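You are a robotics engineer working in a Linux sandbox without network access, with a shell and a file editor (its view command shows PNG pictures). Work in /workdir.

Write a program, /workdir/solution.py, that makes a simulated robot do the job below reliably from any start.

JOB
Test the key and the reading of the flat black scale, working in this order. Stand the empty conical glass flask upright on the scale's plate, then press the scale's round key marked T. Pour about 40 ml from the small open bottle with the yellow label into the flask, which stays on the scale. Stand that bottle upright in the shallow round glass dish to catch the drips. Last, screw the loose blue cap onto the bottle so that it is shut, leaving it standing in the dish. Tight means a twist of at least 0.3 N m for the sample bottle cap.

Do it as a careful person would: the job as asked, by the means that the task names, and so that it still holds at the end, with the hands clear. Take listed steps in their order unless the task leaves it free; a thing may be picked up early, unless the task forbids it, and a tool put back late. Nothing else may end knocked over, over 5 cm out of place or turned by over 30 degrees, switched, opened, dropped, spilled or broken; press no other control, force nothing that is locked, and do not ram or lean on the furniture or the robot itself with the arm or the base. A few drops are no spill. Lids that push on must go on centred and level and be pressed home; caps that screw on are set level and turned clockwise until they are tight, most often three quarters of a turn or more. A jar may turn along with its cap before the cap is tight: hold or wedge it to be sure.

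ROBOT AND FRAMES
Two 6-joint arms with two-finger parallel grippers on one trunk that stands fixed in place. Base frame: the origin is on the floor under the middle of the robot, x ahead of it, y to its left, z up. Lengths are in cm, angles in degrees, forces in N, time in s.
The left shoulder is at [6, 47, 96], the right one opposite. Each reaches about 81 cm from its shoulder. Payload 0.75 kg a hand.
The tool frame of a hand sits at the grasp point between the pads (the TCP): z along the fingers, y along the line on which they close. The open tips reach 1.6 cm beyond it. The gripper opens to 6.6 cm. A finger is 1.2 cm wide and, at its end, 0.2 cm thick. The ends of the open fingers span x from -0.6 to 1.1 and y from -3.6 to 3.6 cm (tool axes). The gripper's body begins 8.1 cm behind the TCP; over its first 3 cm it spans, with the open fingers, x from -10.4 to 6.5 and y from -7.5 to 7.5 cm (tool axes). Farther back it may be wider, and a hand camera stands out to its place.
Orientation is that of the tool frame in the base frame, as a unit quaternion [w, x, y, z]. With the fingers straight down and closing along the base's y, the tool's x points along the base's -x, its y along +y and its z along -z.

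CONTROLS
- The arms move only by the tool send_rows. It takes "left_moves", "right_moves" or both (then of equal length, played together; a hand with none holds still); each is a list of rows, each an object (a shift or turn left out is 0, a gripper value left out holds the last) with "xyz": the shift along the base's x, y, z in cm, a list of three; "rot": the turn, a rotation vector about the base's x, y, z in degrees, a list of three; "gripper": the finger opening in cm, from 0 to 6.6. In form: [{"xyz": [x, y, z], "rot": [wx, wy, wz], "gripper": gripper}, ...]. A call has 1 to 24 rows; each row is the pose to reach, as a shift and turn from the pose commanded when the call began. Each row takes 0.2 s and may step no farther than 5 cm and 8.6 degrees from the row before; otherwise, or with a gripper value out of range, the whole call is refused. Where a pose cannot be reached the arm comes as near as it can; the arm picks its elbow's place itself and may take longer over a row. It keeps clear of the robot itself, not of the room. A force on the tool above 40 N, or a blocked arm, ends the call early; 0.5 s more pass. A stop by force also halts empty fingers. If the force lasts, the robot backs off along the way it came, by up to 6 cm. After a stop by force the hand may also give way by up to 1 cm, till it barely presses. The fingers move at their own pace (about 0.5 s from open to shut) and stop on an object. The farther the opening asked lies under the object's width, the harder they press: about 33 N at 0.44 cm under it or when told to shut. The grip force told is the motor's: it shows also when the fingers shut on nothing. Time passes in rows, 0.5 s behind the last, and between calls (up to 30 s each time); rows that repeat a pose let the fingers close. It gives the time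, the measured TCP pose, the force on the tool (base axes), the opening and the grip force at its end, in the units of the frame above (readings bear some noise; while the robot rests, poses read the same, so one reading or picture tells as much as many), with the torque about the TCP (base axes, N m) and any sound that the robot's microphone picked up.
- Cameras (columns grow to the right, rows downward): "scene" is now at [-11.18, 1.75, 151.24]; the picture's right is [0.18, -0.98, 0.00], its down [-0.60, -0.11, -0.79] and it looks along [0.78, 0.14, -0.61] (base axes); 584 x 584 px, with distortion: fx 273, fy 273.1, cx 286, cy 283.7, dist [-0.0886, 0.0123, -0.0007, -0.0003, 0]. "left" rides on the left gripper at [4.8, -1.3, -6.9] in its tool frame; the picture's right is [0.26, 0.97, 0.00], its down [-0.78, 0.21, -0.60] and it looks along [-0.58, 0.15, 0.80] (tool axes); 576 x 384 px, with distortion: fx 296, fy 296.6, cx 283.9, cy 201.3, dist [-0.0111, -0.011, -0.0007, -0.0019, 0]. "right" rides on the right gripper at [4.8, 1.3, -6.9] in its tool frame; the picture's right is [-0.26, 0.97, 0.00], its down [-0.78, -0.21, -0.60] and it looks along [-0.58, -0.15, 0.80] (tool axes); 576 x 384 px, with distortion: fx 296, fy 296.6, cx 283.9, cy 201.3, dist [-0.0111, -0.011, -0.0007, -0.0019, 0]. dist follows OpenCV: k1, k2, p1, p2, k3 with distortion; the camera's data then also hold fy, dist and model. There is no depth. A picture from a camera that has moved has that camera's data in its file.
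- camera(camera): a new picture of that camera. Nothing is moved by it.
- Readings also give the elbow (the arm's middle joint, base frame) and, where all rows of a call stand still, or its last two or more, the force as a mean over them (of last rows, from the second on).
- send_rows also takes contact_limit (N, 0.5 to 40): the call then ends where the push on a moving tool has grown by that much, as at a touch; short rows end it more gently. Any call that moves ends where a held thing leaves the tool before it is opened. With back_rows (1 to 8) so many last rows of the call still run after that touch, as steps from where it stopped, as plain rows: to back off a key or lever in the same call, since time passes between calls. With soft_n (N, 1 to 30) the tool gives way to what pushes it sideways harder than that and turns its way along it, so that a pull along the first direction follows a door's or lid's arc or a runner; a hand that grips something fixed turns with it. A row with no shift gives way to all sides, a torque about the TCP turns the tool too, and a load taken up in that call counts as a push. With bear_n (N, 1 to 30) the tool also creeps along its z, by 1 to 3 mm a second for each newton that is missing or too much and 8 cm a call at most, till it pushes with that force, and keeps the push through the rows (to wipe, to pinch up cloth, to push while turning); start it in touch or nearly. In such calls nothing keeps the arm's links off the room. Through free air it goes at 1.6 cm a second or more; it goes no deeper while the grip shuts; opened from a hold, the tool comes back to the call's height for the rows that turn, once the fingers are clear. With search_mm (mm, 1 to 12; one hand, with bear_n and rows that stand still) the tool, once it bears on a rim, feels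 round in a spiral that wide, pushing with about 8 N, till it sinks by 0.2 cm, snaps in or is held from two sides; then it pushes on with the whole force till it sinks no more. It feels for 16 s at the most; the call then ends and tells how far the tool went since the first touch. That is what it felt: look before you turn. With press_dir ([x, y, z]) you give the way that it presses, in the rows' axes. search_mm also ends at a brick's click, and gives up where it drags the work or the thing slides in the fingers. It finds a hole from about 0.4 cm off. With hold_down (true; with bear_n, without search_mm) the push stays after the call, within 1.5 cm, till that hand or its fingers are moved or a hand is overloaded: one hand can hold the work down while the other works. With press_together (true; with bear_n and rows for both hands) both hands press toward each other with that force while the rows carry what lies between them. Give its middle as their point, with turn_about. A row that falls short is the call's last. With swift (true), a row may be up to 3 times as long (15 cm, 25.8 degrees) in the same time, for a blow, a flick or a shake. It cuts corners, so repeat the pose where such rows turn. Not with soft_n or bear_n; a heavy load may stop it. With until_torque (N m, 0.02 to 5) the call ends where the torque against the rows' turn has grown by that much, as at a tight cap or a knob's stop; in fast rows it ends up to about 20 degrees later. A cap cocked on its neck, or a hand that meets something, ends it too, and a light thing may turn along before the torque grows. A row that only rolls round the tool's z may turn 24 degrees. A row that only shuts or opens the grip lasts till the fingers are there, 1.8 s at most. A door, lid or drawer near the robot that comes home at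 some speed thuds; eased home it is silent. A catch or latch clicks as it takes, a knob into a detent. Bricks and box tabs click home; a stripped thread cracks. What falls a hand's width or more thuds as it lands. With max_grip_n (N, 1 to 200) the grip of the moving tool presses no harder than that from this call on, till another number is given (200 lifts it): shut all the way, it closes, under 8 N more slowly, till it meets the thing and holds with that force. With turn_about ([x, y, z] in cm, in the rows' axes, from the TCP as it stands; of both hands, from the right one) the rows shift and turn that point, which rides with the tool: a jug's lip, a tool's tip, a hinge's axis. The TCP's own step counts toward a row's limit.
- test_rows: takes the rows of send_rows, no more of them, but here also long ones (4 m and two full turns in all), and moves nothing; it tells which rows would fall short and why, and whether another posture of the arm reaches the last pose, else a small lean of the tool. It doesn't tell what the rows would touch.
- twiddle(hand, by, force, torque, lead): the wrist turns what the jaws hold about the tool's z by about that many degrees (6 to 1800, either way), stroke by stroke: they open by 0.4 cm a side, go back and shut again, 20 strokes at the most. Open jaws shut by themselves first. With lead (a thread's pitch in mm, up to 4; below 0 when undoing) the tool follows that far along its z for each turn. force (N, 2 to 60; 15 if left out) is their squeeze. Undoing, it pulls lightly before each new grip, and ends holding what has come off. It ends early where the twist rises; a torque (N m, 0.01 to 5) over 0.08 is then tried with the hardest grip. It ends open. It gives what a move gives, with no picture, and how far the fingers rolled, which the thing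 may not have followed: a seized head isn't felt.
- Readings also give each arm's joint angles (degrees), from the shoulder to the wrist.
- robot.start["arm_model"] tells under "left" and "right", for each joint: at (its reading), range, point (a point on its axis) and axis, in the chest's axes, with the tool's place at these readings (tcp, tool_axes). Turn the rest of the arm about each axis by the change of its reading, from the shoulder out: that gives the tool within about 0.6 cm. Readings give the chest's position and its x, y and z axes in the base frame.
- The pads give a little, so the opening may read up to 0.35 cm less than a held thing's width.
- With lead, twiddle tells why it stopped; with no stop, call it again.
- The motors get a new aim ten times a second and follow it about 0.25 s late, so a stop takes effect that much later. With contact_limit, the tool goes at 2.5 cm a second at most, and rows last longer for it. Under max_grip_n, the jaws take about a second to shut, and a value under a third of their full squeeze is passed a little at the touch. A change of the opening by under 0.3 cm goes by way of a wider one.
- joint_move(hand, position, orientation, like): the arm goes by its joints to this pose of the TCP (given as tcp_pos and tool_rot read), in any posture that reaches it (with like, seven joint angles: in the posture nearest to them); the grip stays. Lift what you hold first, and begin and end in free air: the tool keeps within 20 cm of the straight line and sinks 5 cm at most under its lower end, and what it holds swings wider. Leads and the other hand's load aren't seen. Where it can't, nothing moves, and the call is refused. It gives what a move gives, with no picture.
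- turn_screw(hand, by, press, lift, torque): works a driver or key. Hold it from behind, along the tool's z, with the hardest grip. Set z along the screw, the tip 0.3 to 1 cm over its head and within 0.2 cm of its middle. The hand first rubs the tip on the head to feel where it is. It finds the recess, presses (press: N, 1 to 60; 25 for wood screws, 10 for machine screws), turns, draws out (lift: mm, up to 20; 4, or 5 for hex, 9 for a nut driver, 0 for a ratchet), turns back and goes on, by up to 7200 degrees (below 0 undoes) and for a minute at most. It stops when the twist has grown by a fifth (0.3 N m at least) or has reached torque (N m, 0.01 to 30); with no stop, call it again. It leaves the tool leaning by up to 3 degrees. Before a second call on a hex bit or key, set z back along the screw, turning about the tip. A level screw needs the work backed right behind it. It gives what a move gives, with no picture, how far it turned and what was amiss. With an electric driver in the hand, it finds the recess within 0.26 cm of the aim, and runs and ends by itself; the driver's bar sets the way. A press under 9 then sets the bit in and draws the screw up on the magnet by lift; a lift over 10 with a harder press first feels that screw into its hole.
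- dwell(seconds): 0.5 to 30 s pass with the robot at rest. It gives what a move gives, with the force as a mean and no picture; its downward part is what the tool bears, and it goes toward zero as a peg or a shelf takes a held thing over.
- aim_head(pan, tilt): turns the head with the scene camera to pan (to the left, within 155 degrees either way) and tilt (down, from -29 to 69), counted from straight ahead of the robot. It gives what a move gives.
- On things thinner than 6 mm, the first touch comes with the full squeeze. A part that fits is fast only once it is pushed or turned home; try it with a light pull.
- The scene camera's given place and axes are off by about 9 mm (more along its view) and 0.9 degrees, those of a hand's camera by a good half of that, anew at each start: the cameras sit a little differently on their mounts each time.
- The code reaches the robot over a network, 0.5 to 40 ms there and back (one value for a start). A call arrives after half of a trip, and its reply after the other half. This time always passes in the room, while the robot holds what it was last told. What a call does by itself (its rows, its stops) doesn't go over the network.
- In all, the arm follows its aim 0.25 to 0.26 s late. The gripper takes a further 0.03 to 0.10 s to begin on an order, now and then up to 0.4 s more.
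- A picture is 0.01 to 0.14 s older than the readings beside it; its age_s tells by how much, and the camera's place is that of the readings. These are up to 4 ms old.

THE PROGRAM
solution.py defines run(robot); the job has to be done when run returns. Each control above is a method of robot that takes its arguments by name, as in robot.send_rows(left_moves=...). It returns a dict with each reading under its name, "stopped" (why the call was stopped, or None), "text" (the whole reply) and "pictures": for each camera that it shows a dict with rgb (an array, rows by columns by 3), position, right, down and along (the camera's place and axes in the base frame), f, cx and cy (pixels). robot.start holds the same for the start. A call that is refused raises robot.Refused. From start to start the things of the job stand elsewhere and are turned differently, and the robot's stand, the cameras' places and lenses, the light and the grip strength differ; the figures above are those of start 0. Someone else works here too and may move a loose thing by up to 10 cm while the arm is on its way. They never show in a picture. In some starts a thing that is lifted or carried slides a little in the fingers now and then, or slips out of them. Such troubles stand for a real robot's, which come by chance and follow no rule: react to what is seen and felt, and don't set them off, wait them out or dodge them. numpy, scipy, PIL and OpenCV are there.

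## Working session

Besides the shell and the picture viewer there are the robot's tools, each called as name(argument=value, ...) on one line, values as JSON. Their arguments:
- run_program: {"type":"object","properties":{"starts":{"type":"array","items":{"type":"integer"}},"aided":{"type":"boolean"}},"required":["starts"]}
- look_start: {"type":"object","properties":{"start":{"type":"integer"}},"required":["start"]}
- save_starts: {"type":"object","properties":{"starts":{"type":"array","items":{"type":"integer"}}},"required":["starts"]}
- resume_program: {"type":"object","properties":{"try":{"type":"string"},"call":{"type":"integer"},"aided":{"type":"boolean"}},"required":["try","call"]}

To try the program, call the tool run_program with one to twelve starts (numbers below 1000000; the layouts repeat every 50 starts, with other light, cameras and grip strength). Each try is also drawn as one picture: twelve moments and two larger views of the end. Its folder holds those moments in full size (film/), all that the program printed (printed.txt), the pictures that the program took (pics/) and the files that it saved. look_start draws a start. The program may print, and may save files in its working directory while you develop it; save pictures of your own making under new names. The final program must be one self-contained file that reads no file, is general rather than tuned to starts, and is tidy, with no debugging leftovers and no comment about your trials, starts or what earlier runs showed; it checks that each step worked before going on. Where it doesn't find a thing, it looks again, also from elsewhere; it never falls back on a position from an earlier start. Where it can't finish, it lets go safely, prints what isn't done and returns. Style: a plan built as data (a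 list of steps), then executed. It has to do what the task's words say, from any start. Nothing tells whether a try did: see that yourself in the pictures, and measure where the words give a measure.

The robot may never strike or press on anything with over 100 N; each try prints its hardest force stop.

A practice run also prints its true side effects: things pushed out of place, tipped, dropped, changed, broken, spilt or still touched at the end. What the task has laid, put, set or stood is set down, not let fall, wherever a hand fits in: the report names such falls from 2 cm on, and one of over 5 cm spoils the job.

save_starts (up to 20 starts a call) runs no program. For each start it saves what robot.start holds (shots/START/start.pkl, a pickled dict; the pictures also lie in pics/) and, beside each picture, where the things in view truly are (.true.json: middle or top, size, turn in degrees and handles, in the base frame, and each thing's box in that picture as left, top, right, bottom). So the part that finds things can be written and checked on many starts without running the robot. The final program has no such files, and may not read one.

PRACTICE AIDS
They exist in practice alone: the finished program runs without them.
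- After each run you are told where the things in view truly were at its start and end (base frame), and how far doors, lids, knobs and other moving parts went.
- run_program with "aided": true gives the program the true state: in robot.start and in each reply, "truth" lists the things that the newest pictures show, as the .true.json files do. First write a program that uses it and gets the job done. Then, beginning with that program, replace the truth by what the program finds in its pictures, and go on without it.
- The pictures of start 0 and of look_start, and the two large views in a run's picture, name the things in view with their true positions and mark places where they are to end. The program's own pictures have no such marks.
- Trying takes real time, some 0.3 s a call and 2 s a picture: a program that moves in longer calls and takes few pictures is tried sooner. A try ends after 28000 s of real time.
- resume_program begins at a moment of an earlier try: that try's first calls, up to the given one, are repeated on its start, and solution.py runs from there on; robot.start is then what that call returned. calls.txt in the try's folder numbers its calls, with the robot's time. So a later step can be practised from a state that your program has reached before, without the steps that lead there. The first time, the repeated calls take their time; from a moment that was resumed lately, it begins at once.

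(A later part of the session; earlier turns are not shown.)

run_program(starts=[40,46,41,42,21,33], aided=true)

```text
start 40: the program ran to its end; ended at 289 s after 177 calls; force stops 0; side effects: none; picture: runs/048_start40/film.png
truly, at the start (base frame, cm): conical flask middle [37.9, 15.0, 97.2], turned 78.0 degrees; bench scale pan top [45.8, 0.0, 91.8], turned -90.0 degrees; bench scale tare button middle [35.4, -5.5, 91.9], slid to -0.0 (shut 0.0, open 0.2); sample bottle middle [50.7, -17.3, 94.7], turned 73.0 degrees; glass dish middle [35.0, -19.5, 90.7], turned -180.0 degrees; hood light switch middle [45.9, 45.0, 130.0], turned to 14.0 degrees (shut -14.0, open 14.0); fan switch middle [45.9, 45.0, 137.0], turned to 14.0 degrees (shut -14.0, open 14.0); memory module middle [63.8, -45.9, 93.3], turned -116.0 degrees; memory module middle [62.9, -42.8, 91.9], turned -116.0 degrees; memory module middle [63.5, -44.0, 91.9], turned -116.0 degrees; memory module middle [64.9, -46.3, 92.0], turned -116.0 degrees; white vent plug middle [70.0, -45.0, 101.4], turned -90.0 degrees; slotted board rack middle [64.4, -44.7, 91.5], turned -116.0 degrees; white vent plug middle [70.8, -50.2, 103.4], turned -90.0 degrees; bluish PTFE tubing middle [71.9, -43.5, 105.7]; flow cell middle [66.8, -57.8, 94.3], turned -112.0 degrees
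truly, at the end (base frame, cm): conical flask middle [45.5, 0.1, 99.0], turned 92.0 degrees; bench scale tare button middle [35.4, -5.5, 91.9], slid to -0.0 (shut 0.0, open 0.2); sample bottle middle [50.7, -17.3, 94.7], turned 73.0 degrees; glass dish middle [35.0, -19.5, 90.7], turned -180.0 degrees; bench scale middle [44.0, 0.0, 90.9], turned -90.0 degrees; sample bottle cap middle [27.5, -5.0, 91.2], turned -90.0 degrees; waste bottle cap middle [66.5, 21.5, 106.4], turned -90.0 degrees; waste bottle middle [66.5, 21.5, 98.6], turned -90.0 degrees; hood light switch middle [45.9, 45.0, 130.0], turned to 14.0 degrees (shut -14.0, open 14.0); memory module middle [62.9, -42.8, 91.9], turned -116.0 degrees; memory module middle [63.5, -44.0, 91.9], turned -116.0 degrees; memory module middle [63.8, -45.9, 93.3], turned -116.0 degrees; memory module middle [61.2, -14.5, 90.5], turned -85.0 degrees; slotted board rack middle [64.4, -44.7, 91.5], turned -116.0 degrees; wash bottle middle [67.6, 32.5, 100.5], turned -30.0 degrees; memory module middle [64.9, -46.3, 92.0], turned -116.0 degrees
truly, parts that move: bench scale tare button slides from 0 (shut) to 2 (open) mm: -0 at the start, -0 to -0 on the way, -0 at the end; hood light switch turns from -14 (shut) to 14 (open) degrees: 14 at the start, 14 to 14 on the way, 14 at the end; fan switch turns from -14 (shut) to 14 (open) degrees: 14 at the start, 14 to 14 on the way, 14 at the end; stirrer speed dial turns from 0 (shut) to 270 (open) degrees: 0 at the start, 0 to 0 on the way, 0 at the end
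propped 3.2 [-0.8 13.5  7.9] 15
True [-0.4 -0.1  7.2] 0
propped 2.0 [-5.7 13.2  8. ] 16
True [-0.3  0.1  7.2] 0

start 46: the program ran to its end; ended at 342 s after 208 calls; force stops 0; side effects: none; picture: runs/048_start46/film.png
truly, at the start (base frame, cm): conical flask middle [50.7, 25.8, 97.2], turned -7.0 degrees; bench scale pan top [55.8, -5.0, 91.8], turned -90.0 degrees; sample bottle middle [56.7, -33.6, 94.7], turned 52.0 degrees; glass dish middle [42.2, -30.2, 90.7], turned 178.0 degrees; hood light switch middle [55.9, 40.0, 130.0], turned to 14.0 degrees (shut -14.0, open 14.0); fan switch middle [55.9, 40.0, 137.0], turned to 14.0 degrees (shut -14.0, open 14.0); sample bottle cap middle [37.5, -10.0, 91.2], turned -90.0 degrees
truly, at the end (base frame, cm): conical flask middle [55.5, -5.6, 99.0], turned 3.0 degrees; bench scale pan top [55.8, -5.0, 91.8], turned -90.0 degrees; bench scale tare button middle [45.4, -10.5, 91.9], slid to -0.0 (shut 0.0, open 0.2); sample bottle middle [56.7, -33.6, 94.7], turned 52.0 degrees; glass dish middle [42.2, -30.2, 90.7], turned 178.0 degrees; sample bottle cap middle [37.5, -10.0, 91.2], turned -90.0 degrees; bench scale middle [54.0, -5.0, 90.9], turned -90.0 degrees; hood light switch middle [55.9, 40.0, 130.0], turned to 14.0 degrees (shut -14.0, open 14.0); waste bottle cap middle [76.5, 16.5, 106.4], turned -90.0 degrees; memory module middle [72.9, -47.8, 91.9], turned -116.0 degrees; memory module middle [73.5, -49.0, 91.9], turned -116.0 degrees; fan switch middle [55.9, 40.0, 137.0], turned to 14.0 degrees (shut -14.0, open 14.0); memory module middle [73.8, -50.9, 93.3], turned -116.0 degrees; waste bottle middle [76.5, 16.5, 98.6], turned -90.0 degrees; slotted board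 rack middle [74.4, -49.7, 91.5], turned -116.0 degrees; white vent plug middle [80.0, -50.0, 101.4], turned -90.0 degrees
truly, parts that move: hood light switch turns from -14 (shut) to 14 (open) degrees: 14 at the start, 14 to 14 on the way, 14 at the end; fan switch turns from -14 (shut) to 14 (open) degrees: 14 at the start, 14 to 14 on the way, 14 at the end; bench scale tare button slides from 0 (shut) to 2 (open) mm: -0 at the start, -0 to -0 on the way, -0 at the end; stirrer switch turns from -14 (shut) to 14 (open) degrees: -14 at the start, -14 to -14 on the way, -14 at the end; stirrer speed dial turns from 0 (shut) to 270 (open) degrees: 0 at the start, 0 to 0 on the way, 0 at the end
propped 3.2 [ 2.  13.5  7.9] 15
True [-0.6  0.2  7.2] 0
propped 2.0 [-0.8 13.4  8. ] 16
True [-0.3 -0.6  7.2] 0

start 41: the program ran to its end; ended at 331 s after 201 calls; force stops 0; side effects: none; picture: runs/048_start41/film.png
truly, at the start (base frame, cm): conical flask middle [47.6, 34.4, 97.2], turned 103.0 degrees; bench scale pan top [55.8, 5.0, 91.8], turned -90.0 degrees; bench scale tare button middle [45.4, -0.5, 91.9], slid to -0.0 (shut 0.0, open 0.2); sample bottle middle [56.7, -20.9, 94.7], turned 158.0 degrees; glass dish middle [54.4, -9.4, 90.7], turned -103.0 degrees; hood light switch middle [55.9, 50.0, 130.0], turned to 14.0 degrees (shut -14.0, open 14.0); fan switch middle [55.9, 50.0, 137.0], turned to 14.0 degrees (shut -14.0, open 14.0)
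truly, at the end (base frame, cm): conical flask middle [53.0, 2.7, 99.0], turned 141.0 degrees; bench scale pan top [55.8, 5.0, 91.8], turned -90.0 degrees; bench scale tare button middle [45.4, -0.5, 91.9], slid to -0.0 (shut 0.0, open 0.2); sample bottle middle [56.7, -20.9, 94.7], turned 158.0 degrees; glass dish middle [54.4, -9.4, 90.7], turned -103.0 degrees; sample bottle cap middle [37.5, 0.0, 91.2], turned -90.0 degrees; bench scale middle [54.0, 5.0, 90.9], turned -90.0 degrees; waste bottle cap middle [76.5, 26.5, 106.4], turned -90.0 degrees; memory module middle [72.9, -37.8, 91.9], turned -116.0 degrees; memory module middle [73.5, -39.0, 91.9], turned -116.0 degrees; memory module middle [73.8, -40.9, 93.3], turned -116.0 degrees; memory module middle [71.2, -9.5, 90.5], turned -85.0 degrees; waste bottle middle [76.5, 26.5, 98.6], turned -90.0 degrees; slotted board rack middle [74.4, -39.7, 91.5], turned -116.0 degrees; memory module middle [74.9, -41.3, 92.0], turned -116.0 degrees; hood light switch middle [55.9, 50.0, 130.0], turned to 14.0 degrees (shut -14.0, open 14.0)
truly, parts that move: bench scale tare button slides from 0 (shut) to 2 (open) mm: -0 at the start, -0 to -0 on the way, -0 at the end; hood light switch turns from -14 (shut) to 14 (open) degrees: 14 at the start, 14 to 14 on the way, 14 at the end; fan switch turns from -14 (shut) to 14 (open) degrees: 14 at the start, 14 to 14 on the way, 14 at the end
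propped 0.7 [-6.9 13.1  8. ] 17
True [-0.7   0.69  7.2 ] 0
propped 2.0 [-8.1 13.   8. ] 17
True [-0.3   0.29  7.2 ] 0

start 42: the program ran to its end; ended at 332 s after 197 calls; force stops 0; side effects: none; picture: runs/048_start42/film.png
truly, at the start (base frame, cm): conical flask middle [50.9, 20.1, 97.2], turned 4.0 degrees; bench scale pan top [60.8, 0.0, 91.8], turned -90.0 degrees; bench scale tare button middle [50.4, -5.5, 91.9], slid to -0.0 (shut 0.0, open 0.2); sample bottle middle [65.7, -21.7, 94.7], turned -90.0 degrees; glass dish middle [47.3, -26.5, 90.7], turned -164.0 degrees; hood light switch middle [60.9, 45.0, 130.0], turned to 14.0 degrees (shut -14.0, open 14.0); fan switch middle [60.9, 45.0, 137.0], turned to 14.0 degrees (shut -14.0, open 14.0)
truly, at the end (base frame, cm): conical flask middle [57.8, -2.2, 99.0], turned -16.0 degrees; bench scale pan top [60.8, 0.0, 91.8], turned -90.0 degrees; bench scale tare button middle [50.4, -5.5, 91.9], slid to -0.0 (shut 0.0, open 0.2); sample bottle middle [65.7, -21.7, 94.7], turned -90.0 degrees; glass dish middle [47.3, -26.5, 90.7], turned -164.0 degrees; sample bottle cap middle [42.5, -5.0, 91.2], turned -90.0 degrees; bench scale middle [59.0, 0.0, 90.9], turned -90.0 degrees; memory module middle [77.9, -42.8, 91.9], turned -116.0 degrees; hood light switch middle [60.9, 45.0, 130.0], turned to 14.0 degrees (shut -14.0, open 14.0); memory module middle [78.5, -44.0, 91.9], turned -116.0 degrees; memory module middle [78.8, -45.9, 93.3], turned -116.0 degrees; memory module middle [76.2, -14.5, 90.5], turned -85.0 degrees; slotted board rack middle [79.4, -44.7, 91.5], turned -116.0 degrees; white vent plug middle [85.0, -45.0, 101.4], turned -90.0 degrees; waste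 bottle cap middle [81.5, 21.5, 106.4], turned -90.0 degrees; bluish PTFE tubing middle [86.9, -43.5, 105.7]
truly, parts that move: bench scale tare button slides from 0 (shut) to 2 (open) mm: -0 at the start, -0 to -0 on the way, -0 at the end; hood light switch turns from -14 (shut) to 14 (open) degrees: 14 at the start, 14 to 14 on the way, 14 at the end; fan switch turns from -14 (shut) to 14 (open) degrees: 14 at the start, 14 to 14 on the way, 14 at the end; stirrer speed dial turns from 0 (shut) to 270 (open) degrees: 0 at the start, 0 to 0 on the way, 0 at the end
propped 3.2 [-0.9 13.6  7.9] 15
True [-0.37  0.35  7.2 ] 0
propped 0.7 [ 0.7 12.8  8. ] 18
True [-0.27  0.15  7.2 ] 0

start 21: the program ran to its end; ended at 210 s after 125 calls; force stops 0; side effects: flask is still touched; picture: runs/048_start21/film.png
truly, at the start (base frame, cm): conical flask middle [38.7, 22.3, 97.2], turned 77.0 degrees; bench scale pan top [45.8, -5.0, 91.8], turned -90.0 degrees; sample bottle middle [50.7, -20.2, 94.7], turned 154.0 degrees; glass dish middle [29.2, -28.5, 90.7], turned 159.0 degrees; hood light switch middle [45.9, 40.0, 130.0], turned to 14.0 degrees (shut -14.0, open 14.0); fan switch middle [45.9, 40.0, 137.0], turned to 14.0 degrees (shut -14.0, open 14.0); memory module middle [62.9, -47.8, 91.9], turned -116.0 degrees; memory module middle [63.8, -50.9, 93.3], turned -116.0 degrees; memory module middle [63.5, -49.0, 91.9], turned -116.0 degrees; memory module middle [64.9, -51.3, 92.0], turned -116.0 degrees; white vent plug middle [70.0, -50.0, 101.4], turned -90.0 degrees; slotted board rack middle [64.4, -49.7, 91.5], turned -116.0 degrees; bluish PTFE tubing middle [71.9, -48.5, 105.7]; white vent plug middle [70.8, -55.2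, 103.4], turned -90.0 degrees; memory module middle [66.9, -49.7, 91.9], turned -116.0 degrees; sample bottle cap middle [27.5, -10.0, 91.2], turned -90.0 degrees
truly, at the end (base frame, cm): conical flask middle [47.6, 8.7, 103.1], turned 89.0 degrees; bench scale pan top [45.8, -5.0, 91.8], turned -90.0 degrees; bench scale tare button middle [35.4, -10.5, 91.9], slid to -0.0 (shut 0.0, open 0.2); sample bottle middle [50.7, -20.2, 94.7], turned 154.0 degrees; glass dish middle [29.2, -28.5, 90.7], turned 159.0 degrees; waste bottle cap middle [66.5, 16.5, 106.4], turned -90.0 degrees; bench scale middle [44.0, -5.0, 90.9], turned -90.0 degrees; waste bottle middle [66.5, 16.5, 98.6], turned -90.0 degrees; wash bottle middle [67.6, 27.5, 100.5], turned -30.0 degrees; short stir bar middle [72.0, 6.0, 90.4], turned -90.0 degrees; sample bottle cap middle [27.5, -10.0, 91.2], turned -90.0 degrees; long stir bar middle [76.0, 5.0, 90.4], turned -90.0 degrees; stirrer speed dial middle [80.0, 10.5, 95.2], turned to 0.0 degrees (shut 0.0, open 270.0); memory module middle [61.2, -19.5, 90.5], turned -85.0 degrees; laptop memory module middle [67.8, -15.5, 90.5], turned -86.0 degrees; hood light switch middle [45.9, 40.0, 130.0], turned to 14.0 degrees (shut -14.0, open 14.0)
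truly, parts that move: hood light switch turns from -14 (shut) to 14 (open) degrees: 14 at the start, 14 to 14 on the way, 14 at the end; fan switch turns from -14 (shut) to 14 (open) degrees: 14 at the start, 14 to 14 on the way, 14 at the end; bench scale tare button slides from 0 (shut) to 2 (open) mm: -0 at the start, -0 to -0 on the way, -0 at the end; stirrer speed dial turns from 0 (shut) to 270 (open) degrees: 0 at the start, 0 to 0 on the way, 0 at the end
propped 0.7 [-5.4 12.9  8. ] 18
Could not stand the flask on the scale: the left hand has no room or no reach there.
Could not stand the flask on the scale: the left hand has no room or no reach there.
Could not stand the flask on the scale: the left hand has no room or no reach there.
Could not stand the flask on the scale: the left hand has no room or no reach there.
Could not stand the flask on the scale: the left hand has no room or no reach there.
Could not stand the flask on the scale: the left hand has no room or no reach there.
False [-6.7 13.3 11.5] 13
propped 3.2 [ 3.  13.3  8. ] 16
Could not stand the flask on the scale: the left hand has no room or no reach there.
Could not stand the flask on the scale: the left hand has no room or no reach there.
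Could not stand the flask on the scale: the left hand has no room or no reach there.
Could not stand the flask on the scale: the left hand has no room or no reach there.
Could not stand the flask on the scale: the left hand has no room or no reach there.
Could not stand the flask on the scale: the left hand has no room or no reach there.
False [ 1.8 13.7 11.3] 12

start 33: the program ran to its end; ended at 274 s after 171 calls; force stops 0; side effects: none; picture: runs/048_start33/film.png
truly, at the start (base frame, cm): conical flask middle [48.5, 29.2, 97.2], turned 63.0 degrees; bench scale pan top [45.8, 10.0, 91.8], turned -90.0 degrees; bench scale tare button middle [35.4, 4.5, 91.9], slid to -0.0 (shut 0.0, open 0.2); sample bottle middle [34.7, -3.8, 94.7], turned -74.0 degrees; glass dish middle [37.9, -13.7, 90.7], turned 21.0 degrees; hood light switch middle [45.9, 55.0, 130.0], turned to 14.0 degrees (shut -14.0, open 14.0); fan switch middle [45.9, 55.0, 137.0], turned to 14.0 degrees (shut -14.0, open 14.0); waste bottle cap middle [66.5, 31.5, 106.4], turned -90.0 degrees; memory module middle [63.8, -35.9, 93.3], turned -116.0 degrees; flow cell middle [66.8, -47.8, 94.3], turned -112.0 degrees; laptop memory module middle [58.6, -65.7, 90.5], turned 72.0 degrees; thin PTFE tubing middle [68.2, -52.7, 97.2]; memory module middle [60.1, -64.0, 90.2], turned -99.0 degrees; memory module middle [62.9, -32.8, 91.9], turned -116.0 degrees; white vent plug middle [70.8, -40.2, 103.4], turned -90.0 degrees; memory module middle [63.5, -34.0, 91.9], turned -116.0 degrees
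truly, at the end (base frame, cm): conical flask middle [45.1, 9.2, 99.0], turned 89.0 degrees; bench scale tare button middle [35.4, 4.5, 91.9], slid to -0.0 (shut 0.0, open 0.2); sample bottle middle [34.7, -3.8, 94.7], turned -74.0 degrees; glass dish middle [37.9, -13.7, 90.7], turned 21.0 degrees; bench scale middle [44.0, 10.0, 90.9], turned -90.0 degrees; sample bottle cap middle [27.5, 5.0, 91.2], turned -90.0 degrees; waste bottle cap middle [66.5, 31.5, 106.4], turned -90.0 degrees; waste bottle middle [66.5, 31.5, 98.6], turned -90.0 degrees; memory module middle [61.2, -4.5, 90.5], turned -85.0 degrees; intake tray middle [64.5, -5.0, 91.6], turned -86.0 degrees; memory module middle [64.6, -5.2, 90.5], turned -87.0 degrees; laptop memory module middle [67.8, -0.5, 90.5], turned -86.0 degrees; memory module middle [62.9, -32.8, 91.9], turned -116.0 degrees; short stir bar middle [72.0, 21.0, 90.4], turned -90.0 degrees; memory module middle [63.5, -34.0, 91.9], turned -116.0 degrees; memory module middle [63.8, -35.9, 93.3], turned -116.0 degrees
truly, parts that move: bench scale tare button slides from 0 (shut) to 2 (open) mm: -0 at the start, -0 to -0 on the way, -0 at the end; hood light switch turns from -14 (shut) to 14 (open) degrees: 14 at the start, 14 to 14 on the way, 14 at the end; fan switch turns from -14 (shut) to 14 (open) degrees: 14 at the start, 14 to 14 on the way, 14 at the end; stirrer speed dial turns from 0 (shut) to 270 (open) degrees: 0 at the start, 0 to 0 on the way, 0 at the end; stirrer switch turns from -14 (shut) to 14 (open) degrees: -14 at the start, -14 to -14 on the way, -14 at the end
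propped 3.2 [ 2.6 13.6  7.9] 15
True [ 0.79 -0.6   7.2 ] 0
propped 2.0 [ 2.  13.3  8. ] 16
True [-0.01  0.2   7.2 ] 0
```

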